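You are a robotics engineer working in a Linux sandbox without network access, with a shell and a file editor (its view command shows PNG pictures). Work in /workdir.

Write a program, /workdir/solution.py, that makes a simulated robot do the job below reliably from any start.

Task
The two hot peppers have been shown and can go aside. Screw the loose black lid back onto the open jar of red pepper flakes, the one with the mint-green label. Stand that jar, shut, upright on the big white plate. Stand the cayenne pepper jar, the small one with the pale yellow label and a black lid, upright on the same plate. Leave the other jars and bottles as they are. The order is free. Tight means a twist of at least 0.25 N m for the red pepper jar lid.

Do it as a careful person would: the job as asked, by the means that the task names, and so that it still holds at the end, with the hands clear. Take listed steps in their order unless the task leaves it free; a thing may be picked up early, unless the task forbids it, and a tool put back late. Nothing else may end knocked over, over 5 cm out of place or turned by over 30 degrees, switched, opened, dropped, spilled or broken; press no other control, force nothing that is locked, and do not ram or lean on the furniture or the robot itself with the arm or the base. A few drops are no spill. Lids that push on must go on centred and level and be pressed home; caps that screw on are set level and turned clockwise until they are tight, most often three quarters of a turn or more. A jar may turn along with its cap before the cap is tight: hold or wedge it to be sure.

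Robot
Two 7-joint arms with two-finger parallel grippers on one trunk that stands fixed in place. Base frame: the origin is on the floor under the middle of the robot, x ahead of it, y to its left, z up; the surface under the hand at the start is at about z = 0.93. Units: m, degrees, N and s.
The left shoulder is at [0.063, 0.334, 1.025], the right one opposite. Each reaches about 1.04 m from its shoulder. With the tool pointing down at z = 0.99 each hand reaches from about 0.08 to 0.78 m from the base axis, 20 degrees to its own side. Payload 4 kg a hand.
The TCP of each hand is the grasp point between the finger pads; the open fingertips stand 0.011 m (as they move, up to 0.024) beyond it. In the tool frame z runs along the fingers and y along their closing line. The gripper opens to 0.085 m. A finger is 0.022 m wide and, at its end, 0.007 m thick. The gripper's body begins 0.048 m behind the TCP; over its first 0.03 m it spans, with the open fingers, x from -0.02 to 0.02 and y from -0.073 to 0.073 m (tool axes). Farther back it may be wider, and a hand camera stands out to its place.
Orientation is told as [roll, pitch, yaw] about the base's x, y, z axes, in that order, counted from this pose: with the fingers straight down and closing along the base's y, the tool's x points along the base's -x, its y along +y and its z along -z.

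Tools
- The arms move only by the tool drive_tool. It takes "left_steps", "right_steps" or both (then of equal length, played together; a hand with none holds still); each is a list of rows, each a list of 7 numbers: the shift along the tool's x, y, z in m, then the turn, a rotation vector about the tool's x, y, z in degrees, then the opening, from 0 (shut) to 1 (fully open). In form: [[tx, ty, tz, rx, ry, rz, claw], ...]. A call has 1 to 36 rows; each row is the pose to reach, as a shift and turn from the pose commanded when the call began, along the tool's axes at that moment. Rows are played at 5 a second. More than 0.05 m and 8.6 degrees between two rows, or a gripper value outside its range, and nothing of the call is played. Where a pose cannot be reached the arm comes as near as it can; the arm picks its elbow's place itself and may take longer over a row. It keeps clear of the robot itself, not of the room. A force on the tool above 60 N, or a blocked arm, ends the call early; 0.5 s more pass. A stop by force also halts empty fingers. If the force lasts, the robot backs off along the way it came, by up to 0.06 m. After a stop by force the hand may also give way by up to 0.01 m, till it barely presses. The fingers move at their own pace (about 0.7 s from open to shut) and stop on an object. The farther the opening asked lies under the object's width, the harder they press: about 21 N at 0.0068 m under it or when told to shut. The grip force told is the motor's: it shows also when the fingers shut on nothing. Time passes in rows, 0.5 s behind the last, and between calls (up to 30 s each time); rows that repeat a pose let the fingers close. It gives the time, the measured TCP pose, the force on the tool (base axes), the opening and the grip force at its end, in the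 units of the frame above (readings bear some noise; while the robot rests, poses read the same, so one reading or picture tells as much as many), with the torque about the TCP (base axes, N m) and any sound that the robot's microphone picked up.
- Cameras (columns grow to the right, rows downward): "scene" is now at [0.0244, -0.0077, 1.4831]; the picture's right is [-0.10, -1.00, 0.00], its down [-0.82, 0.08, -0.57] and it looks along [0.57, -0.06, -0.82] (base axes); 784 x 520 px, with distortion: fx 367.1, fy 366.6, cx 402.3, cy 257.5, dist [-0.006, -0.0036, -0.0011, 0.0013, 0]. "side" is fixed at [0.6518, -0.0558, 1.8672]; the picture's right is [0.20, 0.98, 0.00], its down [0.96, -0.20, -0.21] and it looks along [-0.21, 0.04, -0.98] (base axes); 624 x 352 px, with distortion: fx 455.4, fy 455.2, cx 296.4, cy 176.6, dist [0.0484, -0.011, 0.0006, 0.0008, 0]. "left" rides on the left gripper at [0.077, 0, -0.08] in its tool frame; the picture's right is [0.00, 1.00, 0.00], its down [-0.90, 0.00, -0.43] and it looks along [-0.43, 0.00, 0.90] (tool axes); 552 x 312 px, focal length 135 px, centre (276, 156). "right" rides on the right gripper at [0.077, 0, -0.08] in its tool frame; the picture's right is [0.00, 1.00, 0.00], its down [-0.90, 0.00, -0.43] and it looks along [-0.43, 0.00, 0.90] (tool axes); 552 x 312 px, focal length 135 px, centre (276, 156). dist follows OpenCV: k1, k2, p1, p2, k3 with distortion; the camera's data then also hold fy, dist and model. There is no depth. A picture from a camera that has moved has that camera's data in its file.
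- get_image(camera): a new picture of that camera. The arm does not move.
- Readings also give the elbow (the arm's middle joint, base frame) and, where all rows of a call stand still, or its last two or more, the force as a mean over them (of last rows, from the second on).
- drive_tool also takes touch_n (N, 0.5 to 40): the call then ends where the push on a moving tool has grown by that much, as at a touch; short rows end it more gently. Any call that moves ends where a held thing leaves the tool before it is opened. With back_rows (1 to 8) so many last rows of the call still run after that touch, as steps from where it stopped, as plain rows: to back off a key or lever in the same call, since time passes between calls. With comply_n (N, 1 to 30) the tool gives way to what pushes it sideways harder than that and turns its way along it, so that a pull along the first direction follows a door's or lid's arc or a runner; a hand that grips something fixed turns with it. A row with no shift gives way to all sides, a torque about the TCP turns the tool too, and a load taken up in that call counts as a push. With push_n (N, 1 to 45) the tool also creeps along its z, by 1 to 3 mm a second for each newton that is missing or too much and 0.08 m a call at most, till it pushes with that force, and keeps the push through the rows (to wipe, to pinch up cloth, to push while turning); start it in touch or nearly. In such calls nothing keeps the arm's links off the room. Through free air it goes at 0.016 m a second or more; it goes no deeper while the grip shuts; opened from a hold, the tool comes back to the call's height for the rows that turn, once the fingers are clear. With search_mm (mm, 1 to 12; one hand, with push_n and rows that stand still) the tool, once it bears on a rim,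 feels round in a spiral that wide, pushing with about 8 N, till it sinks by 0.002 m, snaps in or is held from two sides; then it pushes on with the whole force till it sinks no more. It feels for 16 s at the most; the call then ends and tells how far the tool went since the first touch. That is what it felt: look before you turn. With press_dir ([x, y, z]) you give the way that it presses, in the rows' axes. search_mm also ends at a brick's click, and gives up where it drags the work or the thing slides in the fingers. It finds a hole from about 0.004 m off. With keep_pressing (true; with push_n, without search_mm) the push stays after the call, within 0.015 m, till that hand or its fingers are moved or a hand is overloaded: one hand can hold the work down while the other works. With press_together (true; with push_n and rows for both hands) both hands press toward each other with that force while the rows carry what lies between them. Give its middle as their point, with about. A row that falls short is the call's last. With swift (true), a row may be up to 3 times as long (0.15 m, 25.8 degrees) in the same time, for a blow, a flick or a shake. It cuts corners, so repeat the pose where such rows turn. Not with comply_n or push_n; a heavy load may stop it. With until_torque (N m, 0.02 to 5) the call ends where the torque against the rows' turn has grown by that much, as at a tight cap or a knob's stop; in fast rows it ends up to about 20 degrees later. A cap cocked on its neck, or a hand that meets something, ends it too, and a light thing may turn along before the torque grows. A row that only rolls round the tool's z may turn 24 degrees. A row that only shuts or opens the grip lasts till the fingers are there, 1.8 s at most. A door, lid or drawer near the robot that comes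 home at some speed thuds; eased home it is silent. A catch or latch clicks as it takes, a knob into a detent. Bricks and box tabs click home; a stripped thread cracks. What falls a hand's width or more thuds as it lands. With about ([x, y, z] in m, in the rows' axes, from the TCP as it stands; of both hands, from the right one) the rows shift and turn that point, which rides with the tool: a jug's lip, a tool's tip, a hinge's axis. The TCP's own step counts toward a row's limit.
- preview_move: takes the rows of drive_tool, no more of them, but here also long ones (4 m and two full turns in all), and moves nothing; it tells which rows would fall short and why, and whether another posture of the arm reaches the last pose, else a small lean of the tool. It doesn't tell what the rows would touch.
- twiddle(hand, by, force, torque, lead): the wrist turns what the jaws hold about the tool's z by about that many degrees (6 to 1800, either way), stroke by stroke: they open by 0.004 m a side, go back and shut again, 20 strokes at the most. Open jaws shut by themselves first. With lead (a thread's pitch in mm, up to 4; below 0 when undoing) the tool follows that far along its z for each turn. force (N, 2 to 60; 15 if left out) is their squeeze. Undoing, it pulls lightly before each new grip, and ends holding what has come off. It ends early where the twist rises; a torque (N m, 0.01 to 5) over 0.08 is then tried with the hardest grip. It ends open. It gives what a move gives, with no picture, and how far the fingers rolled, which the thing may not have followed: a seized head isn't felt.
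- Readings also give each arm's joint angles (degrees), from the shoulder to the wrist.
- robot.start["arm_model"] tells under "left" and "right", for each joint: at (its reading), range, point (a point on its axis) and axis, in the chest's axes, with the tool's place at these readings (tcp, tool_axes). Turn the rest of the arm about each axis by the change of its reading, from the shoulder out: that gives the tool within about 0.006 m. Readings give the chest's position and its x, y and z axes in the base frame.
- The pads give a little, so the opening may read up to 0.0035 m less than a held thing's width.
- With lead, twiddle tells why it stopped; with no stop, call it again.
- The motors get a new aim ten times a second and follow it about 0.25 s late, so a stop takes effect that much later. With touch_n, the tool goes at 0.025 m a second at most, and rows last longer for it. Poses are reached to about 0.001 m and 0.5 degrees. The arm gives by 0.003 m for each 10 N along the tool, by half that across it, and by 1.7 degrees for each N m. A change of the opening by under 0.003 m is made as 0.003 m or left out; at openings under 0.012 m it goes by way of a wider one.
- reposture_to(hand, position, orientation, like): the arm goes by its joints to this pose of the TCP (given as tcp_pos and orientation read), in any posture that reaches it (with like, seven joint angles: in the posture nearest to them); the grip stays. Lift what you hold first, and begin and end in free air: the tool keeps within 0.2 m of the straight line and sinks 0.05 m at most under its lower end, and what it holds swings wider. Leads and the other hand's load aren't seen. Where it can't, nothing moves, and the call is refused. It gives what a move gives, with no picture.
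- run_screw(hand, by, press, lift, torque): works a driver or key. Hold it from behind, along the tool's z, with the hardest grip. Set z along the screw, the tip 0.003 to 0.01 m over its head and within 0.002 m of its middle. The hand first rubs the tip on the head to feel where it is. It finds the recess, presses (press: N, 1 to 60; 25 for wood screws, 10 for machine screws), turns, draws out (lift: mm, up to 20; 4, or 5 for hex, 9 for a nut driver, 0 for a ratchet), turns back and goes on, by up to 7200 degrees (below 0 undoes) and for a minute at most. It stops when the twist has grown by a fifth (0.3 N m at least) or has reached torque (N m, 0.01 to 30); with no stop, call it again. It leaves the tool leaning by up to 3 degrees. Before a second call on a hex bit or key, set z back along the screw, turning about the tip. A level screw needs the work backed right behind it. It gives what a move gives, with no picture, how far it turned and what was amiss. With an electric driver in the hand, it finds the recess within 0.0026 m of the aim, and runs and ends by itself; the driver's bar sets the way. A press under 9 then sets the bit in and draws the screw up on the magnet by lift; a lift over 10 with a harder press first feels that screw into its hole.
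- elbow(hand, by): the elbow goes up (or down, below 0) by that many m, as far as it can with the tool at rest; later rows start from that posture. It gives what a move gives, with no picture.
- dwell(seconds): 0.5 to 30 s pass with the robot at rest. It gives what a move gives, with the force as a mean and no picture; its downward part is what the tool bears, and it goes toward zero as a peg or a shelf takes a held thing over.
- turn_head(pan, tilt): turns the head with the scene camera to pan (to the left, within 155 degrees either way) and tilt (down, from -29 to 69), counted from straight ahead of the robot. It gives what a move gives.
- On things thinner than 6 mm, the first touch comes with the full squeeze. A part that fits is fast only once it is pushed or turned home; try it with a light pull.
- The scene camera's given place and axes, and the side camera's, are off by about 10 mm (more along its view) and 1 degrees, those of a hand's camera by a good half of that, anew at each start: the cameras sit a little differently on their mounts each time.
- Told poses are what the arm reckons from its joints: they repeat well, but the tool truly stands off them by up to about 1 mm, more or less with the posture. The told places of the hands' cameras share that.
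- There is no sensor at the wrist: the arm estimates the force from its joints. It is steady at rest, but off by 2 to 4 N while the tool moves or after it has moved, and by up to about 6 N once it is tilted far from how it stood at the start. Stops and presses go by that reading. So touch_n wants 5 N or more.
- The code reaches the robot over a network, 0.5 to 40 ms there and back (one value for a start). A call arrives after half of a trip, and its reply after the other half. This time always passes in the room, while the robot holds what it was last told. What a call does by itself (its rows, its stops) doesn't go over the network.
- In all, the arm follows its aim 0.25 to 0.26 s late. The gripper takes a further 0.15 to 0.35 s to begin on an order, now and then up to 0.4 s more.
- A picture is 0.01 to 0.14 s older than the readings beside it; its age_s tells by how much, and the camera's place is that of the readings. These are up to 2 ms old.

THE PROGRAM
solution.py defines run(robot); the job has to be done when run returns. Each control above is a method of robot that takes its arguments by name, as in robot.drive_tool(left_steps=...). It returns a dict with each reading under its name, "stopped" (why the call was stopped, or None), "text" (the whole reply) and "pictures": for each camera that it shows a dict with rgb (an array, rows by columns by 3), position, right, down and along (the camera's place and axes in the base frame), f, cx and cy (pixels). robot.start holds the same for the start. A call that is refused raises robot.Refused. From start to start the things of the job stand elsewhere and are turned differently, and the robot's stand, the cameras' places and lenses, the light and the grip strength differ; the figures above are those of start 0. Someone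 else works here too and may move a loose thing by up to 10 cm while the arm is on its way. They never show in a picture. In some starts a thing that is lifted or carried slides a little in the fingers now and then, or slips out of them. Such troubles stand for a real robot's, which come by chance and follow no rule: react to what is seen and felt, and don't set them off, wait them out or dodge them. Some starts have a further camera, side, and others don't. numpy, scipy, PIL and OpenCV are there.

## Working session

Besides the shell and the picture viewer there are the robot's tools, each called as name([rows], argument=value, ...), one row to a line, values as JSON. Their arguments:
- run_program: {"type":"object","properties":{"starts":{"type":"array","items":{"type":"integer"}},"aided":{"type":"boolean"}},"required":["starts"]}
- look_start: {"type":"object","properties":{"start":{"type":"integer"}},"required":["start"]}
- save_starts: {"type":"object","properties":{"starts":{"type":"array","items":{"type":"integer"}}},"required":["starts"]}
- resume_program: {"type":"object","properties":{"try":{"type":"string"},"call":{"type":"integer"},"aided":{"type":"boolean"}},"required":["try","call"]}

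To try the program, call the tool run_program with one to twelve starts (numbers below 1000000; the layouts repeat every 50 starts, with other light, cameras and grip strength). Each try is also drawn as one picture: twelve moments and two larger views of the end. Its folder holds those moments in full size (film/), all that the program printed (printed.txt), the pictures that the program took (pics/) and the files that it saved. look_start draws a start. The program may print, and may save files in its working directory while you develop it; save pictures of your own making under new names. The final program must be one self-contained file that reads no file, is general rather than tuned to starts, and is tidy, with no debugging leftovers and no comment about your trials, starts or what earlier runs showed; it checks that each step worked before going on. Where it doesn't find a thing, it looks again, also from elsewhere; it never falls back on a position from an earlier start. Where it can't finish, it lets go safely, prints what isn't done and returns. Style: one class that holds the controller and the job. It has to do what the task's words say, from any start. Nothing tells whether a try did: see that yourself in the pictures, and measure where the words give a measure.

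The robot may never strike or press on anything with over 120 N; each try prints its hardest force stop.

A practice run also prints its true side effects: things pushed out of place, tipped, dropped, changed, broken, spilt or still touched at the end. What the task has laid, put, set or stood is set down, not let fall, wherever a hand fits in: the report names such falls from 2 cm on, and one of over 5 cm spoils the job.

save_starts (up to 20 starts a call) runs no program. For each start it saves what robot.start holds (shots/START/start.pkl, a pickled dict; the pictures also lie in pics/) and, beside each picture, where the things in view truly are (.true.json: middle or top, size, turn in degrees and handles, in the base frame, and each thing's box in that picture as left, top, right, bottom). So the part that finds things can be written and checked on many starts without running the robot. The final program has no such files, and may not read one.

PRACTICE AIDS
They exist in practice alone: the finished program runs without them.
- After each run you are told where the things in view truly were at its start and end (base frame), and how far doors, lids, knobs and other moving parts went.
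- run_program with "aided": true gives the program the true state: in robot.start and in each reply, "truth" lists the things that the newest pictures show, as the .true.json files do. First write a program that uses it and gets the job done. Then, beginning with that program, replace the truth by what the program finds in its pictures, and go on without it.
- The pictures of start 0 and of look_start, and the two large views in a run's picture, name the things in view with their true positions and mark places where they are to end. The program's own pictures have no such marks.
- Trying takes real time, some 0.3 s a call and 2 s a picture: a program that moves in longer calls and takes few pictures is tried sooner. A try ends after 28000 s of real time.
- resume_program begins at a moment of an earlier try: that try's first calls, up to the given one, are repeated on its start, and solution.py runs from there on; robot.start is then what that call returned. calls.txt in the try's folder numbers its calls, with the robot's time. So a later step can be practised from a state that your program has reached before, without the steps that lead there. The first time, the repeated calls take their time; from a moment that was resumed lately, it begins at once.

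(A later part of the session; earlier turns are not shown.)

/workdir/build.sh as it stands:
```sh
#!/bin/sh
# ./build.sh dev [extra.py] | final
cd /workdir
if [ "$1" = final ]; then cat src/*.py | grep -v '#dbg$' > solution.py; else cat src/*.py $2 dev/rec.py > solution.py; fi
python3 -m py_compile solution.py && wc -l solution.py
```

```bash
cd /workdir; cat src/b_view.py src/d_plan.py
```

```text
# ---------------------------------------------------------------- pictures

def make_view(camera, picture, mount, covers):
    """A picture with its camera. `mount` is the camera's shift and turn off its told place,
    and `covers` are the corners of the robot's parts that may hide something."""
    return SimpleNamespace(
        camera=camera, mount=mount, covers=covers, rgb=np.asarray(picture["rgb"], np.float32),
        told_place=np.asarray(picture["position"], float), dist=picture.get("dist"),
        told_axes=np.array([picture[key] for key in ("right", "down", "along")], float).T,
        focal=np.array([picture["f"], picture.get("fy", picture["f"])]),
        centre=np.array([picture["cx"], picture["cy"]]) - 0.5)


def seat_camera(view):
    """Work out the camera's true place and axes from its mount."""
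    view.place = view.told_place + view.told_axes @ view.mount[:3]
    view.axes = view.told_axes @ Rotation.from_rotvec(view.mount[3:]).as_matrix()


def project(view, points):
    """Pixels of points; those behind the camera land far outside the picture."""
    local = (points - view.place).astype(np.float32) @ view.axes.astype(np.float32)
    depth = np.maximum(local[..., 2], 1e-4)
    x, y = local[..., 0] / depth, local[..., 1] / depth
    if view.dist is not None:
        k1, k2, p1, p2, k3 = map(float, view.dist)
        x, y = np.clip(x, -2, 2), np.clip(y, -2, 2)
        r = x * x + y * y
        x, y = (x * k + 2 * p1 * x * y + p2 * (r + 2 * x * x),
                y * k + 2 * p2 * x * y + p1 * (r + 2 * y * y))
    return np.stack([x, y], -1) * view.focal + view.centre


def on_counter(view, pixels):
    """Where the rays through these pixels meet the counter's plane."""
    flat = (pixels - view.centre) / view.focal
    if view.dist is not None:
        flat = cv2.undistortPoints(flat[:, None], np.eye(3), np.asarray(view.dist, float))[:, 0]
    rays = np.c_[flat, np.ones(len(flat))] @ view.axes.T
    return view.place + rays * ((COUNTER - view.place[2]) / rays[:, 2])[:, None]


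def read(image, pixels):
    """An image's values at these pixels; zero outside it."""
    flat = np.clip(pixels, -9, 9999).astype(np.float32).reshape(-1, 2)
    block = np.pad(flat, ((0, 256 - len(flat) % 256), (0, 0))).reshape(-1, 256, 2)
    values = cv2.remap(image, block, None, cv2.INTER_LINEAR).reshape((-1,) + image.shape[2:])
    return values[:len(flat)].reshape(pixels.shape[:-1] + image.shape[2:])


def mask_robot(view, border):
    """Mark as clear all of the picture that the robot does not cover."""
    seat_camera(view)
    view.clear = np.ones(view.rgb.shape[:2], np.float32)
    for corners in view.covers:
        corners = corners[(corners - view.place) @ view.axes[:, 2] > 0.008]
        if len(corners):
            hull = cv2.convexHull(project(view, corners).round().astype(np.int32))
            cv2.fillConvexPoly(view.clear, hull, 0)
            cv2.polylines(view.clear, [hull], True, 0, 2 * border + 1)


def plan_view(view):
    """The picture laid onto the counter: its colours, its fine texture, and where they are of use."""
    points = grid(FINE)
    pixels = project(view, points)
    depth = (points - view.place) @ view.axes[:, 2]
    sharp = depth ** 2 / (view.place[2] - COUNTER) / view.focal[0] < 0.011
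    rgb = cv2.GaussianBlur(read(view.rgb, pixels), (0, 0), 0.9)
    grey = np.log(rgb.mean(2) + 25)
    return SimpleNamespace(rgb=rgb, texture=grey - cv2.GaussianBlur(grey, (0, 0), 4),
                           seen=sharp & (read(view.clear, pixels) > 0.99))


def match_speckles(plans, reach, half=14):
    """Patches of the counter that two views share: both views and the place in each."""
    points, margin, pairs = grid(FINE), half + reach, []
    for i, j in itertools.product(*(range(margin, n - margin, 24) for n in points.shape[:2])):
        wide = np.s_[i - margin:i + margin + 1, j - margin:j + margin + 1]
        patch = np.s_[i - half:i + half + 1, j - half:j + half + 1]
        seeing = [k for k, plan in enumerate(plans) if plan.seen[patch].all()]
        for a, b in zip(seeing, np.roll(seeing, 1 + (i + j) // 24 % max(1, len(seeing) - 1))):
            fit = cv2.matchTemplate(plans[b].texture[wide], plans[a].texture[patch], cv2.TM_CCOEFF_NORMED)
            u, v = np.unravel_index(fit.argmax(), fit.shape)
            if a != b and fit[u, v] > 0.65 and 0 < min(u, v) and max(u, v) < 2 * reach:
                du, dv = ((m[0] - m[2]) / (2 * (m[0] - 2 * m[1] + m[2]) - 1e-9)
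                          for m in (fit[u - 1:u + 2, v], fit[u, v - 1:v + 2]))
                found = points[i, j] + FINE * np.r_[u - reach + du, v - reach + dv, 0]
                pairs.append(((a, b), (points[i, j], found)))
    return pairs


def calibrate(views, mounts):
    """Adjust the cameras' mounts till the counter's speckles coincide in all views."""
    names = sorted(mounts)
    spread = np.concatenate([np.repeat((0.012, 0.018) if name == "scene" else (0.006, 0.01), 3)
                             for name in names])
    for reach in (12, 3):
        for view in views:
            mask_robot(view, 6)
        pairs = match_speckles([plan_view(view) for view in views], reach)
        if len(pairs) < 50:
            return False
        owners, spots = np.array([pair[0] for pair in pairs]), np.array([pair[1] for pair in pairs])
        pixels = [project(view, spots[owners == k]) for k, view in enumerate(views)]

        def misfit(values):
            for name, mount in zip(names, (values * spread).reshape(-1, 6)):
                mounts[name][:] = mount
            for k, view in enumerate(views):
                seat_camera(view)
                if len(pixels[k]):
                    spots[owners == k] = on_counter(view, pixels[k])
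            return np.r_[(spots[:, 0, :2] - spots[:, 1, :2]).ravel() / 0.001, values]

        first = np.concatenate([mounts[name] for name in names]) / spread
        misfit(optimize.least_squares(misfit, first, loss="soft_l1", max_nfev=25).x)
    return True


def tints(colours):
    """How far red exceeds green and green exceeds blue, the counter's colour being (1, 1, 1)."""
    size = colours.mean(-1) + 0.25
    return (colours[..., 0] - colours[..., 1]) / size, (colours[..., 1] - colours[..., 2]) / size


def bare_counter(views):
    """For each view, where it shows the bare counter: grey speckles that other views agree on.
    Also gives the counter's colour in each view."""
    def smooth(image):
        return cv2.GaussianBlur(image, (0, 0), 2.5)

    plans = [plan_view(view) for view in views]
    means = [smooth(plan.texture) for plan in plans]
    spreads = [np.sqrt(smooth(plan.texture ** 2) - mean ** 2 + 0.015 ** 2) for plan, mean in zip(plans, means)]
    alike = {}
    for a, b in itertools.combinations(range(len(views)), 2):
        if np.linalg.norm(views[a].place - views[b].place) > 0.08:
            shared = smooth(plans[a].texture * plans[b].texture) - means[a] * means[b]
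            alike[a, b] = np.packbits(shared > 0.72 * spreads[a] * spreads[b], axis=1)

    def agreed(usable):
        votes = np.zeros((len(views),) + usable[0].shape, np.uint8)
        for (a, b), same in alike.items():
            both = np.unpackbits(same, axis=1) & usable[a] & usable[b]
            votes[a] += both
            votes[b] += both
        return [cv2.morphologyEx(np.uint8(vote >= 2), cv2.MORPH_OPEN, disc(2)) > 0 for vote in votes]

    rough = agreed([plan.seen for plan in plans])
    whites = [np.median(plan.rgb[bare] if bare.any() else plan.rgb[plan.seen], 0)
              for plan, bare in zip(plans, rough)]
    greys = [np.abs(np.array(tints(plan.rgb / white)) + 0.005).max(0) < 0.06
             for plan, white in zip(plans, whites)]
    return agreed([plan.seen & grey for plan, grey in zip(plans, greys)]), whites


def carve(views, bares):
    """The counter's outline and the height of all that stands on it.

    Wherever no view shows the counter something may stand, as high as no line of sight to the
    bare counter passes through it."""
    sightings = np.sum(bares, 0)
    labels, _ = ndimage.label(sightings >= 3)
    sizes = np.bincount(labels.ravel())
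    main = (labels > 0) & (sizes[labels] > 3000)
    outline = np.zeros(main.shape, np.uint8)
    cv2.fillConvexPoly(outline, cv2.convexHull(cv2.findNonZero(np.uint8(main))), 1)
    hidden = cv2.morphologyEx(np.uint8(sightings < 2) & outline, cv2.MORPH_OPEN, disc(3))
    inland = hidden & cv2.erode(outline, disc(14), borderValue=0)
    hidden = cv2.morphologyEx(hidden & cv2.dilate(inland, disc(14)), cv2.MORPH_CLOSE, disc(3))
    outline, hidden = outline[::2, ::2] > 0, hidden[::2, ::2] | hidden[1::2, 1::2] > 0
    levels = np.arange(0, TALLEST, 0.005)
    points = grid(CELL)[hidden][:, None] + levels[:, None] * UP
    through = np.zeros(points.shape[:2], int)
    for view, bare in zip(views, bares):
        stretch = (view.place[2] - COUNTER) / (view.place[2] - COUNTER - levels)
        landing = view.place[:2] + (points[..., :2] - view.place[:2]) * stretch[:, None]
        core = cv2.erode(np.float32(bare), disc(1))
        through += read(core, ((landing - CORNER) / FINE - 0.5)[..., ::-1]) > 0.5
    solid = ndimage.binary_opening(through == 0, np.ones((1, 2)))
    gaps = np.cumsum(~solid, 1) - np.maximum.accumulate(np.cumsum(~solid, 1) * solid, 1)
    solid &= np.maximum.accumulate(gaps, 1) * 0.005 < 0.09
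    height = np.zeros(hidden.shape, np.float32)
    height[hidden] = np.maximum((solid * (levels + 0.005)).max(1), 0.02)
    return outline, height


# ---------------------------------------------------------------- paths and grips

FAST, SLOW, CAREFUL = 0.04, 0.016, 0.01     # the way made in one row
SNUG, ROOMY = 0.005, 0.02                   # the room kept beside things
LIFT = 0.007                                # how high a thing is carried over what lies under it
OPENING = 0.064
HEADINGS = np.arange(-165, 166, 15)
# The best height for a grip on a jar at each tilt, and the greatest.
JAR_GRIPS = {75: 0.055, 60: 0.06, 52: 0.066, 45: 0.07, 25: 0.078, 0: 0.079, -15: 0.079, -30: 0.078}
HIGHEST_GRIP = 0.087
LID_GRIP = 0.024                            # the TCP over the edge of a lid that is gripped from above
LID_SEATED = 0.093                          # the height of that edge on the jar, before the first turn
FLIP_TILTS = (55, -35)
STROKE = 40                                 # the turning hand keeps this near the holding hand's heading
HOVER = 0.022                               # how high above that the lid is brought
TWIST_FELT, TWIST_ENOUGH, TWIST_ASKED = 0.12, 0.38, 0.55    # N m


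@contextlib.contextmanager
def supposing(record, **values):
    """For planning: give some fields of a record other values for a while."""
    before = {name: getattr(record, name) for name in values}
    vars(record).update(values)
    try:
        yield
    finally:
        vars(record).update(before)


def rows_along(path, step):
    """Poses for the rows that play a path: at most `step` apart, and lingering at its bends."""
    moves = np.diff(path[:, :3], axis=0)
    swings, tilts, rolls = np.diff(path[:, 3:], axis=0).T
    shared = np.minimum(*(swings * rolls * np.cos(np.radians(ends)) for ends in (path[:-1, 4], path[1:, 4])))
    turns = np.sqrt(swings ** 2 + tilts ** 2 + rolls ** 2 - 2 * shared + 1e-9)
    lengths = np.linalg.norm(moves, axis=1)
    along = (unit(moves[:-1]) * unit(moves[1:])).sum(1)
    bends = np.minimum(1 - along, 1) * 1.5 * (np.minimum(lengths[:-1], lengths[1:]) > 0.002)
    efforts = np.maximum(lengths / step, turns / min(7, 350 * step))
    times = np.cumsum(np.c_[np.r_[0, bends], efforts].ravel())
    ticks = np.linspace(0, times[-1], int(times[-1]) + 2)[1:]
    return np.stack([np.interp(ticks, times, column) for column in np.repeat(path, 2, 0)[1:-1].T], 1)


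def between(starts, ends, count):
    """Straight paths of that many poses from the starts to the ends."""
    starts, ends = np.atleast_2d(starts)[:, None], np.atleast_2d(ends)[:, None]
    return starts + (ends - starts) * np.linspace(0, 1, count)[:, None]


def shifted(pose, shift):
    return pose + np.r_[shift, 0, 0, 0]


def widen(heights, margin):
    """The z that keeps this margin from everything on a map of heights."""
    heights = cv2.dilate(heights, disc(margin / CELL))
    return COUNTER + heights + min(margin, 0.015) * (heights > 0)


def lowest(poses, body, ceiling):
    """The lowest z of the TCP at which the body's points stay above a map, for each pose."""
    flat = poses.reshape(-1, 6)
    result = []
    for part in np.array_split(flat, len(flat) // 1500 + 1):
        points = body.astype(np.float32) @ tool_axes(part).astype(np.float32).transpose(0, 2, 1)
        points[..., :2] += part[:, None, :2].astype(np.float32)
        result.append((lookup(ceiling, points) - points[..., 2]).max(1))
    return np.concatenate(result).reshape(poses.shape[:-1])


def stamp_arm(heights, pose, pivots):
    """A map of heights with an arm added to it."""
    hand = hand_points(OPENING) @ tool_axes(pose).T + pose[:3]
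    for points, reach in ((hand, 0.01), (link_points(pivots) + 0.05 * UP, 0.06)):
        cells = np.floor((points[:, :2] - CORNER) / CELL).astype(int)
        inside = ((cells >= 0) & (cells < heights.shape)).all(1)
        layer = np.zeros_like(heights)
        np.maximum.at(layer, tuple(cells[inside].T), points[inside, 2] - COUNTER)
        heights = np.maximum(heights, cv2.dilate(layer, disc(reach / CELL)))
    return heights


def hop(paths, needed):
    """Paths that rise from their first pose, keep above the needed z and sink to their last."""
    needed = ndimage.maximum_filter1d(needed, 3, axis=1)
    raised = paths.copy()
    raised[..., 2] = np.minimum(np.maximum.accumulate(needed, 1), np.maximum.accumulate(needed[:, ::-1], 1)[:, ::-1])
    return np.concatenate([paths[:, :1], raised, paths[:, -1:]], 1)


def strain(arm, joints, pivots, shortfall, ceiling, robot):
    """A cost for postures. It is over 1 where a joint is all but at its limit or the links come close to the map
    or to the points of the rest of the robot, and infinite where they would touch or the arm falls short."""
    spare = np.degrees(np.minimum(joints - arm.limits[:, 0], arm.limits[:, 1] - joints))
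    spare[..., 3] = np.minimum(spare[..., 3], np.degrees(joints[..., 3]) / 2)
    spare = spare.min(-1)
    links = link_points(pivots)[..., 2:, :]
    room = np.minimum(links[..., 2] - 0.045 - lookup(ceiling, links), KDTree(robot).query(links)[0] - 0.125).min(-1)
    cost = 0.02 * np.maximum(0, 14 - spare) + 5 * np.maximum(0, 0.04 - room) + ((spare < 3) | (room < 0))
    return np.where((shortfall < 0.003) & (room > -0.012), cost, np.inf)


def lid_grip(tilt):
    """From the middle of a lying lid's underside to the TCP: how far back and how far up."""
    sin, cos = np.sin(np.radians(abs(tilt))), np.cos(np.radians(tilt))
    tip = tip_reach(2 * LID_RADIUS)
    return np.sign(tilt) * max(0, tip * sin - 0.011 * cos), tip * cos + 0.011 * sin + LID_GRIP - tip


def lid_pose(foot, heading, tilt):
    back, up = lid_grip(tilt)
    return np.r_[foot - back * level(heading) + up * UP, heading, tilt, 0]


def grips_on(thing):
    """The poses in which a thing can be gripped, and a cost for each."""
    if thing.name == "lid":
        choices = combine(HEADINGS, (0, 30, 50))
        return np.array([lid_pose(thing.foot, *choice) for choice in choices]), choices[:, 1] / 200
    if not upright(thing):
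        heading = bearing(thing.axis)
        ways = [(heading + turn, tilt) for turn in (0, -360 * np.sign(heading)) for tilt in (-15, -30, -45)]
        ways.append((heading - 180 * np.sign(heading), 45))
        choices = np.array([(*way, higher) for way in ways for higher in (0.004, 0.009, 0.014)])
        poses = [np.r_[thing.foot + 0.06 * thing.axis + higher * UP, way, tilt, 0] for way, tilt, higher in choices]
        return np.array(poses), np.abs(choices[:, 1]) / 200 + 30 * choices[:, 2]
    headings, tilts, shares = combine(np.arange(-165, 166, 7.5), JAR_GRIPS, (0, 0.25, 0.6, 1)).T
    best = np.array([JAR_GRIPS[tilt] for tilt in tilts])
    higher = shares * (HIGHEST_GRIP - best)
    poses = np.c_[thing.foot + np.outer(best + higher, UP), headings, tilts, 0 * tilts]
    return poses, np.minimum(1 - tilts / 75, 1) ** 2 + 12 * higher


def distinct(poses, costs):
    """Indices of the poses of finite cost, the cheapest first, without those much like a cheaper one."""
    chosen = []
    for k in np.argsort(costs)[:np.isfinite(costs).sum()]:
        if not any(abs(poses[k, 3] - poses[j, 3]) < 20 and poses[k, 4] == poses[j, 4] for j in chosen):
            chosen.append(k)
    return chosen


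def turning_path(foot, heading):
    """The turning hand's poses at a jar that stands at `foot`: above it, down on it, and through a stroke."""
    return np.array([np.r_[foot + (LID_SEATED + LID_GRIP + higher) * UP, heading + turn, 0, 0]
                     for higher, turn in ((HOVER, 0), (0, 0), (0, -STROKE), (0, STROKE))])


def hold_of(thing, tcp, axes):
    """The thing as it sits between the fingers, in the tool frame. `bias` is the slide that the hand's
    camera seems to show when there is none; `trail` is the way that the thing has been carried."""
    return SimpleNamespace(**{**vars(thing), "foot": (thing.foot - tcp) @ axes * (1, 0, 1),
                              "axis": unit(thing.axis @ axes * (1, 0, 1)), "bias": np.zeros(3), "trail": []})


def setting_down(hold, spots, headings):
    """The poses that stand a held thing upright on the spots, for all spots and headings."""
    tilt = np.degrees(np.arctan2(hold.axis[0], -hold.axis[2]))
    poses = np.array([np.r_[spot, heading, tilt, 0] for spot in spots for heading in headings])
    poses[:, :3] -= tool_axes(poses) @ hold.foot
    return poses
```

```bash
cd /workdir; ./build.sh dev dev/inject.py
```

```text
1765 solution.py
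```

run_program(starts=[24003,24011,24021,26002,26012,27005,27015,26025], aided=true)

```text
start 24003: the program ran to its end; ended at 349 s after 326 calls; force stops 0; side effects: none; picture: runs/025_start24003/film.png
truly, at the start (base frame, m): red pepper jar middle [0.692, 0.066, 0.982], turned 108.0 degrees; dinner plate middle [0.462, -0.277, 0.942], turned 177.0 degrees; cayenne pepper jar middle [0.671, 0.359, 0.982], turned -156.0 degrees; red pepper jar lid middle [0.55, 0.18, 0.938], turned -90.0 degrees; seasoned salt jar cap middle [0.657, -0.115, 0.998], turned -88.0 degrees; cayenne pepper jar lid middle [0.671, 0.359, 1.029], turned -156.0 degrees; seasoned salt jar middle [0.657, -0.115, 0.965], turned -88.0 degrees; dijon mustard bottle cap middle [0.728, -0.116, 1.045], turned -89.0 degrees; cajun seasoning jar lid middle [0.728, -0.051, 1.027], turned -90.0 degrees; stone ground mustard bottle cap middle [0.726, -0.19, 1.086], turned -92.0 degrees; dijon mustard bottle middle [0.728, -0.116, 0.991], turned -89.0 degrees; cajun seasoning jar middle [0.728, -0.051, 0.98], turned -90.0 degrees; stone ground mustard bottle middle [0.726, -0.19, 1.011], turned -92.0 degrees; butter block middle [0.751, 0.259, 0.986], turned -91.0 degrees; white wine vinegar bottle cap middle [0.791, 0.109, 1.188], turned -85.0 degrees; curry powder jar lid middle [0.735, -0.255, 1.036], turned -92.0 degrees
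truly, at the end (base frame, m): red pepper jar middle [0.459, -0.33, 0.988], turned 88.0 degrees; dinner plate middle [0.458, -0.295, 0.942], turned 178.0 degrees; cayenne pepper jar middle [0.478, -0.259, 0.988], turned 131.0 degrees; red pepper jar lid middle [0.459, -0.33, 1.035], turned -31.0 degrees; cayenne pepper jar lid middle [0.478, -0.259, 1.035], turned 131.0 degrees
truly, parts that move: grinder head turns from 0 (shut) to 360 (open) degrees: -0 at the start, -0 to -0 on the way, -0 at the end

start 24011: the program ran to its end; ended at 344 s after 315 calls; force stops 0; side effects: none; picture: runs/025_start24011/film.png
truly, at the start (base frame, m): red pepper jar middle [0.709, 0.1, 0.982], turned 21.0 degrees; dinner plate middle [0.369, -0.217, 0.942], turned 65.0 degrees; cayenne pepper jar middle [0.7, 0.349, 0.982], turned 28.0 degrees; seasoned salt jar cap middle [0.657, -0.115, 0.998], turned -88.0 degrees; seasoned salt jar middle [0.657, -0.115, 0.965], turned -88.0 degrees; red pepper jar lid middle [0.55, 0.18, 0.938], turned -90.0 degrees; dijon mustard bottle cap middle [0.728, -0.116, 1.045], turned -89.0 degrees; stone ground mustard bottle cap middle [0.726, -0.19, 1.086], turned -92.0 degrees; cajun seasoning jar lid middle [0.728, -0.051, 1.027], turned -90.0 degrees; dijon mustard bottle middle [0.728, -0.116, 0.991], turned -89.0 degrees; stone ground mustard bottle middle [0.726, -0.19, 1.011], turned -92.0 degrees; cajun seasoning jar middle [0.728, -0.051, 0.98], turned -90.0 degrees; curry powder jar lid middle [0.735, -0.255, 1.036], turned -92.0 degrees; curry powder jar middle [0.735, -0.255, 0.985], turned -92.0 degrees; balsamic vinegar bottle cap middle [0.786, 0.045, 1.187], turned -93.0 degrees
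truly, at the end (base frame, m): red pepper jar middle [0.372, -0.258, 0.988], turned 28.0 degrees; dinner plate middle [0.369, -0.217, 0.942], turned 65.0 degrees; cayenne pepper jar middle [0.372, -0.178, 0.988], turned 23.0 degrees; red pepper jar lid middle [0.372, -0.258, 1.035], turned 4.0 degrees
truly, parts that move: grinder head turns from 0 (shut) to 360 (open) degrees: -0 at the start, -0 to -0 on the way, -0 at the end

start 24021: the program ran to its end; ended at 361 s after 312 calls; force stops 0; side effects: none; picture: runs/025_start24021/film.png
truly, at the start (base frame, m): red pepper jar middle [0.724, 0.233, 0.982], turned -88.0 degrees; dinner plate middle [0.4, -0.394, 0.942], turned -14.0 degrees; cayenne pepper jar middle [0.624, 0.224, 0.982], turned -110.0 degrees; cayenne pepper jar lid middle [0.624, 0.224, 1.029], turned -110.0 degrees; red pepper jar lid middle [0.55, 0.08, 0.938], turned -90.0 degrees; seasoned salt jar cap middle [0.657, -0.215, 0.998], turned -88.0 degrees; seasoned salt jar middle [0.657, -0.215, 0.965], turned -88.0 degrees; butter block middle [0.751, 0.159, 0.986], turned -91.0 degrees; cajun seasoning jar lid middle [0.728, -0.15, 1.027], turned -90.0 degrees; dijon mustard bottle cap middle [0.728, -0.215, 1.045], turned -89.0 degrees; stone ground mustard bottle cap middle [0.727, -0.29, 1.086], turned -92.0 degrees; butter block middle [0.749, 0.158, 0.949], turned -89.0 degrees; cajun seasoning jar middle [0.728, -0.15, 0.98], turned -90.0 degrees; balsamic vinegar bottle cap middle [0.786, -0.054, 1.187], turned -93.0 degrees; dijon mustard bottle middle [0.728, -0.215, 0.991], turned -89.0 degrees; tallow jar lid middle [0.797, 0.086, 1.045], turned -77.0 degrees
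truly, at the end (base frame, m): red pepper jar middle [0.403, -0.437, 0.988], turned -101.0 degrees; dinner plate middle [0.4, -0.394, 0.942], turned -14.0 degrees; cayenne pepper jar middle [0.403, -0.358, 0.988], turned -110.0 degrees; red pepper jar lid middle [0.403, -0.437, 1.035], turned -14.0 degrees; cayenne pepper jar lid middle [0.403, -0.358, 1.035], turned -110.0 degrees
truly, parts that move: grinder head turns from 0 (shut) to 360 (open) degrees: -0 at the start, -0 to -0 on the way, -0 at the end

start 26002: the program ran to its end; ended at 292 s after 285 calls; force stops 0; side effects: none; picture: runs/025_start26002/film.png
truly, at the start (base frame, m): red pepper jar middle [0.667, 0.052, 0.982], turned -128.0 degrees; dinner plate middle [0.406, -0.098, 0.942], turned 83.0 degrees; cayenne pepper jar middle [0.629, -0.072, 0.982], turned 66.0 degrees; red pepper jar lid middle [0.55, 0.13, 0.938], turned -90.0 degrees; cayenne pepper jar lid middle [0.629, -0.072, 1.029], turned 66.0 degrees; butter block middle [0.751, 0.209, 0.986], turned -91.0 degrees; seasoned salt jar cap middle [0.657, -0.165, 0.998], turned -88.0 degrees; butter block middle [0.749, 0.208, 0.949], turned -89.0 degrees; white wine vinegar bottle cap middle [0.791, 0.059, 1.188], turned -85.0 degrees; tallow jar lid middle [0.797, 0.136, 1.045], turned -77.0 degrees; white wine vinegar bottle middle [0.791, 0.059, 1.062], turned -85.0 degrees; balsamic vinegar bottle cap middle [0.786, -0.005, 1.187], turned -93.0 degrees; tallow jar middle [0.797, 0.136, 0.989], turned -77.0 degrees; seasoned salt jar middle [0.657, -0.165, 0.965], turned -88.0 degrees; balsamic vinegar bottle middle [0.786, -0.005, 1.062], turned -93.0 degrees; stone ground mustard bottle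 cap middle [0.726, -0.24, 1.086], turned -92.0 degrees
truly, at the end (base frame, m): red pepper jar middle [0.373, -0.078, 0.988], turned -87.0 degrees; dinner plate middle [0.406, -0.098, 0.942], turned 83.0 degrees; cayenne pepper jar middle [0.437, -0.12, 0.988], turned 29.0 degrees
truly, parts that move: grinder head turns from 0 (shut) to 360 (open) degrees: -0 at the start, -0 to -0 on the way, -0 at the end

start 26012: the program ran to its end; ended at 366 s after 337 calls; force stops 0; side effects: none; picture: runs/025_start26012/film.png
truly, at the start (base frame, m): red pepper jar middle [0.759, 0.353, 0.982], turned 165.0 degrees; dinner plate middle [0.391, -0.191, 0.942], turned -40.0 degrees; cayenne pepper jar middle [0.653, 0.1, 0.982], turned -115.0 degrees; cayenne pepper jar lid middle [0.653, 0.1, 1.029], turned -115.0 degrees; seasoned salt jar cap middle [0.657, -0.115, 0.998], turned -88.0 degrees; red pepper jar lid middle [0.55, 0.18, 0.938], turned -90.0 degrees; cajun seasoning jar lid middle [0.728, -0.051, 1.027], turned -90.0 degrees; seasoned salt jar middle [0.657, -0.115, 0.965], turned -88.0 degrees; dijon mustard bottle cap middle [0.728, -0.116, 1.045], turned -89.0 degrees; stone ground mustard bottle cap middle [0.726, -0.19, 1.086], turned -92.0 degrees; balsamic vinegar bottle cap middle [0.786, 0.045, 1.187], turned -93.0 degrees; cajun seasoning jar middle [0.728, -0.051, 0.98], turned -90.0 degrees; dijon mustard bottle middle [0.728, -0.116, 0.991], turned -89.0 degrees; stone ground mustard bottle middle [0.726, -0.19, 1.011], turned -92.0 degrees; white wine vinegar bottle cap middle [0.791, 0.109, 1.188], turned -85.0 degrees; balsamic vinegar bottle middle [0.786, 0.045, 1.062], turned -93.0 degrees
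truly, at the end (base frame, m): red pepper jar middle [0.378, -0.226, 0.988], turned 52.0 degrees; dinner plate middle [0.391, -0.191, 0.942], turned -40.0 degrees; cayenne pepper jar middle [0.411, -0.16, 0.988], turned -137.0 degrees
truly, parts that move: grinder head turns from 0 (shut) to 360 (open) degrees: -0 at the start, -0 to -0 on the way, -0 at the end

start 27005: the program ran to its end; ended at 294 s after 272 calls; force stops 0; side effects: none; picture: runs/025_start27005/film.png
truly, at the start (base frame, m): red pepper jar middle [0.635, 0.245, 0.982], turned -97.0 degrees; dinner plate middle [0.345, -0.332, 0.942], turned -94.0 degrees; cayenne pepper jar middle [0.686, 0.006, 0.982], turned 118.0 degrees; seasoned salt jar cap middle [0.657, -0.165, 0.998], turned -88.0 degrees; seasoned salt jar middle [0.657, -0.165, 0.965], turned -88.0 degrees; cayenne pepper jar lid middle [0.686, 0.006, 1.029], turned 117.0 degrees; red pepper jar lid middle [0.55, 0.13, 0.938], turned -90.0 degrees; cajun seasoning jar lid middle [0.728, -0.1, 1.027], turned -90.0 degrees; dijon mustard bottle cap middle [0.728, -0.165, 1.045], turned -89.0 degrees; stone ground mustard bottle cap middle [0.727, -0.24, 1.086], turned -92.0 degrees; cajun seasoning jar middle [0.728, -0.1, 0.98], turned -90.0 degrees; dijon mustard bottle middle [0.728, -0.165, 0.991], turned -89.0 degrees; stone ground mustard bottle middle [0.727, -0.24, 1.011], turned -92.0 degrees; curry powder jar lid middle [0.735, -0.304, 1.036], turned -92.0 degrees; balsamic vinegar bottle cap middle [0.786, -0.004, 1.187], turned -93.0 degrees; balsamic vinegar bottle middle [0.786, -0.004, 1.062], turned -93.0 degrees
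truly, at the end (base frame, m): red pepper jar middle [0.327, -0.367, 0.988], turned -101.0 degrees; dinner plate middle [0.345, -0.332, 0.942], turned -94.0 degrees; cayenne pepper jar middle [0.364, -0.301, 0.988], turned 41.0 degrees; red pepper jar lid middle [0.327, -0.367, 1.035], turned 54.0 degrees; cayenne pepper jar lid middle [0.364, -0.301, 1.035], turned 41.0 degrees
truly, parts that move: grinder head turns from 0 (shut) to 360 (open) degrees: -0 at the start, -0 to -0 on the way, -0 at the end

start 27015: the program ran to its end; ended at 390 s after 359 calls; force stops 0; side effects: none; picture: runs/025_start27015/film.png
truly, at the start (base frame, m): red pepper jar middle [0.671, 0.257, 0.982], turned 36.0 degrees; dinner plate middle [0.49, -0.371, 0.942], turned 91.0 degrees; cayenne pepper jar middle [0.657, 0.035, 0.982], turned -70.0 degrees; cayenne pepper jar lid middle [0.657, 0.035, 1.029], turned -70.0 degrees; seasoned salt jar cap middle [0.707, -0.165, 0.998], turned -88.0 degrees; red pepper jar lid middle [0.6, 0.13, 0.938], turned -90.0 degrees; seasoned salt jar middle [0.707, -0.165, 0.965], turned -88.0 degrees; dijon mustard bottle cap middle [0.778, -0.166, 1.045], turned -89.0 degrees; cajun seasoning jar lid middle [0.778, -0.101, 1.027], turned -90.0 degrees; stone ground mustard bottle cap middle [0.776, -0.24, 1.086], turned -92.0 degrees
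truly, at the end (base frame, m): red pepper jar middle [0.472, -0.406, 0.988], turned 36.0 degrees; dinner plate middle [0.49, -0.371, 0.942], turned 91.0 degrees; cayenne pepper jar middle [0.51, -0.342, 0.988], turned -68.0 degrees; red pepper jar lid middle [0.472, -0.406, 1.035], turned 15.0 degrees; cayenne pepper jar lid middle [0.51, -0.342, 1.035], turned -68.0 degrees
truly, parts that move: grinder head turns from 0 (shut) to 360 (open) degrees: -0 at the start, -0 to -0 on the way, -0 at the end

start 26025: the program ran to its end; ended at 323 s after 314 calls; force stops 0; side effects: none; picture: runs/025_start26025/film.png
truly, at the start (base frame, m): red pepper jar middle [0.616, 0.167, 0.982], turned -141.0 degrees; dinner plate middle [0.411, -0.309, 0.942], turned 57.0 degrees; cayenne pepper jar middle [0.548, -0.042, 0.982], turned -5.0 degrees; cayenne pepper jar lid middle [0.548, -0.042, 1.029], turned -5.0 degrees; red pepper jar lid middle [0.55, 0.08, 0.938], turned -90.0 degrees; seasoned salt jar cap middle [0.657, -0.215, 0.998], turned -88.0 degrees; seasoned salt jar middle [0.657, -0.215, 0.965], turned -88.0 degrees; cajun seasoning jar lid middle [0.728, -0.15, 1.027], turned -90.0 degrees; dijon mustard bottle cap middle [0.728, -0.215, 1.045], turned -89.0 degrees; cajun seasoning jar middle [0.728, -0.15, 0.98], turned -90.0 degrees; stone ground mustard bottle cap middle [0.727, -0.29, 1.086], turned -92.0 degrees; dijon mustard bottle middle [0.728, -0.215, 0.991], turned -89.0 degrees; balsamic vinegar bottle cap middle [0.786, -0.054, 1.187], turned -93.0 degrees; stone ground mustard bottle middle [0.727, -0.29, 1.011], turned -92.0 degrees; balsamic vinegar bottle middle [0.786, -0.054, 1.062], turned -93.0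 degrees; white wine vinegar bottle cap middle [0.791, 0.009, 1.188], turned -85.0 degrees
truly, at the end (base frame, m): red pepper jar middle [0.392, -0.343, 0.988], turned -176.0 degrees; dinner plate middle [0.411, -0.309, 0.942], turned 57.0 degrees; cayenne pepper jar middle [0.431, -0.275, 0.988], turned 7.0 degrees; red pepper jar lid middle [0.392, -0.343, 1.035], turned -78.0 degrees; cayenne pepper jar lid middle [0.431, -0.275, 1.035], turned 7.0 degrees
truly, parts that move: grinder head turns from 0 (shut) to 360 (open) degrees: -0 at the start, -0 to -0 on the way, -0 at the end
```

```bash
cd /workdir; python3 dev/sm.py 025 | cut -c1-330; for s in 24003 24011 24021 26002 26012 26025 27005 27015; do echo == $s; grep -E "INJECT|TROUBLE|slid " runs/025_start$s/log.txt | cut -c1-170; done
```

```text
025_start24003 survey L:red R:red L:lid search s0.04 s0.03 s0.05 s0.81 L:red slid L:cay slid slid slid slid cpu76 | turn 271 dz=0.047 slip@244 red 11mm tilt0 slip@287 cay 8mm tilt0 slip@291 cay 9mm tilt0 slip@302 cay 9mm tilt1 moved@305 red pepper jar 1.7cm moved@305 dinner plate 1.8cm slip@309 cay 4mm tilt2
025_start24011 survey L:red R:red L:lid search s0.03 s0.05 s0.04 s0.79 L:red slid L:cay cpu71 | turn 272 dz=0.047 slip@249 red 8mm tilt0
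025_start24021 survey L:red R:red L:lid search s-0.07 s0.07 s-0.04 s0.65 L:red L:cay cpu68 | turn 272 dz=0.047
025_start26002 survey L:red R:red L:lid s0.01 s0.42 R:red slid L:cay cpu70 | turn 51 dz=0.054 slip@170 redL 11mm tilt1
025_start26012 survey L:red R:red L:lid search s0.1 s0.04 s0.14 s1.0 L:red slid L:cay cpu61 | turn 273 dz=0.047
025_start26025 survey L:red slid R:red L:lid s0.04 s-0.12 s0.05 s0.68 L:red slid slid L:cay cpu67 | turn 271 dz=0.047 slip@88 red 9mm tilt0 slip@140 redL 1mm tilt10 slip@143 redL 1mm tilt1
025_start27005 survey R:red L:lid search s0.03 s0.06 s0.03 s1.21 L:red L:cay slid cpu48 | turn 272 dz=0.047 slip@94 redL 1mm tilt9 slip@97 redL 0mm tilt0 slip@243 cay 8mm tilt0
025_start27015 survey L:red L:red R:red L:lid s0.04 s0.05 s-0.1 s0.61 L:red L:cay slid cpu90 | turn 272 dz=0.047
== 24003
INJECT move plate [ 0.4621 -0.2768  0.93  ] [ 0.5321 -0.2768  0.93  ]
slid [-0.003   0.     -0.0052] 0.29
slid [-0.0089  0.      0.0006] 0.48
slid [ 0.0021  0.     -0.0082] 0.28
slid [ 0.0052  0.     -0.003 ] 0.28
slid [-0.0052  0.      0.003 ] 0.52
== 24011
INJECT move plate [ 0.3705 -0.2179  0.93  ] [ 0.3705 -0.1479  0.93  ]
slid [-0.0062  0.      0.0013] 0.53
== 24021
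INJECT move plate [ 0.4018 -0.3943  0.93  ] [ 0.4018 -0.3243  0.93  ]
== 26002
INJECT drop red pepper jar [ 0.4524  0.0202  1.0226 97.5033 75.3     0.    ]
slid [-0.0126  0.     -0.0008] 0.49
== 26012
INJECT drop red pepper jar [  0.4533  -0.0223   1.0143 -13.8727  59.7002   0.    ]
slid [-0.0186  0.      0.0039] 0.3
== 26025
slid [-0.0047  0.      0.0054] 0.25
INJECT drop red pepper jar [  0.4208  -0.1424   1.0279 -94.1652  60.4009   0.    ]
slid [-0.0273  0.      0.0087] 0.48
slid [-0.0067  0.      0.0084] 0.27
== 27005
slid [-0.0069  0.      0.004 ] 0.51
INJECT drop cayenne jar [   0.4428   -0.2234    1.0343 -105.4343   60.3009    0.    ]
== 27015
INJECT drop cayenne jar [  0.5484  -0.2391   1.0232 -97.5     74.9      0.    ]
slid [-0.0276  0.      0.0054] 0.35
```

```bash
cd /workdir; grep -n "" runs/025_start26002/log.txt | sed -n '/take.*lid/,/serve/p' | cut -c1-230 | head -90
```

```text
182:take 132.6 left lid [  0.5491   0.1305   0.954  -90.       0.       0.    ]
183:   ! call 143 None ['every row is in reach']
184:  confirm lid ['left', 'scene'] [0.5494 0.1312 0.93  ] 0.8 0.83
185:  confirm plate ['left', 'scene'] [ 0.4072 -0.0971  0.93  ] 0.88 0.88
186:  confirm cayenne jar ['left', 'scene'] [ 0.6267 -0.0719  0.93  ] 0.69 0.73
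187:  confirm lid ['left'] [0.5497 0.1318 0.93  ] 0.9 0.95
188:  gripped [  0.5498   0.131    0.9532 -89.9     -0.3      0.    ] 0.0485 24.4 seen [0.5497 0.1318 0.93  ] in hand [0.5511 0.1309 0.93  ] 0.87 [ 12.5  35.3 -16.9  76.2  10.5  70.2  59.9]
189:  hold [  0.5498   0.131    0.9532 -89.9     -0.3      0.    ] 0.0485 0.86 0.86 [0. 0.]
190:   ! call 156 None ['every row is in reach']
191:carry 147.4 [  0.5498   0.131    0.9532 -89.9     -0.3      0.       0.6371   0.0703   0.9685 -12.45    24.85     0.       0.6045   0.2496   1.069  -15.       0.       0.    ] rise 0.121
192:      TRUE 158 red pepper jar lid ([0.588, 0.102, 0.951], 10) -58.0
193:  hold [  0.5852   0.1055   0.9654 -57.9646  10.2001   0.    ] 0.0485 0.79 0.85 [-0.002  0.   ]
194:  confirm plate ['left', 'scene'] [ 0.4095 -0.0977  0.93  ] 0.87 0.84
195:  confirm cayenne jar ['left', 'scene'] [ 0.6267 -0.0719  0.93  ] 0.7 0.75
196:      TRUE 161 red pepper jar lid ([0.64, 0.072, 0.955], 24) -16.0
197:  hold [  0.6329   0.074    0.9683 -16.3201  23.6003   0.    ] 0.0485 0.6 0.74 [-0.002  0.   ]
198:  confirm plate ['left', 'scene'] [ 0.4098 -0.0987  0.93  ] 0.79 0.7
199:  confirm cayenne jar ['left', 'scene'] [ 0.6254 -0.0719  0.93  ] 0.67 0.7
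200:      TRUE 164 red pepper jar lid ([0.633, 0.124, 0.967], 18) -13.0
201:      TRUE 165 red pepper jar lid ([0.633, 0.123, 0.967], 18) -13.0
202:  hold [  0.6273   0.1248   0.9813 -13.0699  17.5      0.    ] 0.0485 0.8 0.91 [-0.002  0.   ]
203:  confirm plate ['left', 'scene'] [ 0.4098 -0.0987  0.93  ] 0.78 0.71
204:  confirm cayenne jar ['left', 'scene'] [ 0.6261 -0.0719  0.93  ] 0.67 0.7
205:      TRUE 167 red pepper jar lid ([0.621, 0.175, 1.035], 11) -14.0
206:  hold [  0.6183   0.1755   1.0438 -14.3     10.1      0.    ] 0.0485 0.42 0.71 [0.004 0.   ]
207:  confirm plate ['left', 'scene'] [ 0.4098 -0.0994  0.93  ] 0.71 0.66
208:  confirm cayenne jar ['left', 'scene'] [ 0.6254 -0.0719  0.93  ] 0.66 0.68
209:      TRUE 170 red pepper jar lid ([0.606, 0.249, 1.068], 1) -15.0
210:  hold [  0.6045   0.2492   1.0725 -14.799   -0.2      0.    ] 0.0485 0.03 0.26 [0.    0.004]
211:  confirm plate ['left', 'scene'] [ 0.4078 -0.0994  0.93  ] 0.72 0.7
212:  confirm cayenne jar ['left', 'scene'] [ 0.6297 -0.0713  0.93  ] 0.69 0.7
213:  hover [  0.6044   0.2497   1.0679 -14.7993  -0.2      0.    ] jar [0.6045 0.2496 0.93  ] [-0.0003 -0.      0.0232]
214:      TRUE 174 red pepper jar lid ([0.606, 0.249, 1.063], 1) -15.0
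215:   ! call 177 165.6 ["stopped in row 13 (left hand): the force on the tool changed by as much as was asked; the commanded pose now lies on the row's line, as far along as the tool got"]
216:  touch [  0.6049   0.2499   1.046  -14.7993  -0.2      0.    ] [0.5, -0.7, -0.2]
217:   creep [  0.6049   0.2499   1.046  -14.7993  -0.2      0.    ] 0.0 -0.06 -0.2
218:   creep [  0.6053   0.2487   1.0458 -24.7998  -0.1      0.    ] 0.06 0.04 4.4
219:   creep [  0.6049   0.2482   1.0463 -34.7991   0.5      0.    ] 0.03 -0.03 5.6
220:   creep [  0.6051   0.2482   1.0461 -44.7     -0.1      0.    ] 0.02 -0.03 5.6
221:   creep [  0.6053   0.2484   1.0461 -54.7002  -0.1      0.    ] 0.07 0.06 5.5
222:  stroke 171.1 [  0.6052   0.2485   1.0461 -54.6002  -0.1      0.    ] 0.01
223:   creep [ 0.605   0.2478  1.048  25.0969  0.2     0.    ] 0.0 -0.32 2.9
224:   creep [ 0.6043  0.2473  1.0481 15.6     0.      0.    ] 0.46 0.3 4.9
225:   creep [ 0.6042  0.2474  1.0481 14.2003 -0.2     0.    ] 0.64 0.33 4.8
226:  stroke 181.5 [ 0.6041  0.2467  1.0486 14.5009 -0.1     0.    ] 0.42
227:   ! call 191 None ['every row is in reach']
228:   ! call 195 None ['every row is in reach']
229:      TRUE 197 red pepper jar ([0.603, 0.25, 0.982], 0) -129.0
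230:      TRUE 197 red pepper jar lid ([0.606, 0.246, 1.035], 25) -66.0
231:  confirm red pepper jar ['right', 'scene'] [0.6018 0.2499 0.93  ] 0.48 0.5
232:   ! call 199 None ['every row is in reach']
233:  confirm plate ['scene', 'left', 'right'] [ 0.4075 -0.0987  0.93  ] 0.71 0.69
234:  confirm red pepper jar ['scene', 'left', 'right'] [0.6031 0.2506 0.93  ] 0.54 0.54
235:  confirm cayenne jar ['scene', 'left', 'right'] [ 0.6284 -0.0723  0.93  ] 0.65 0.68
236:serve 196.2 red pepper jar
```

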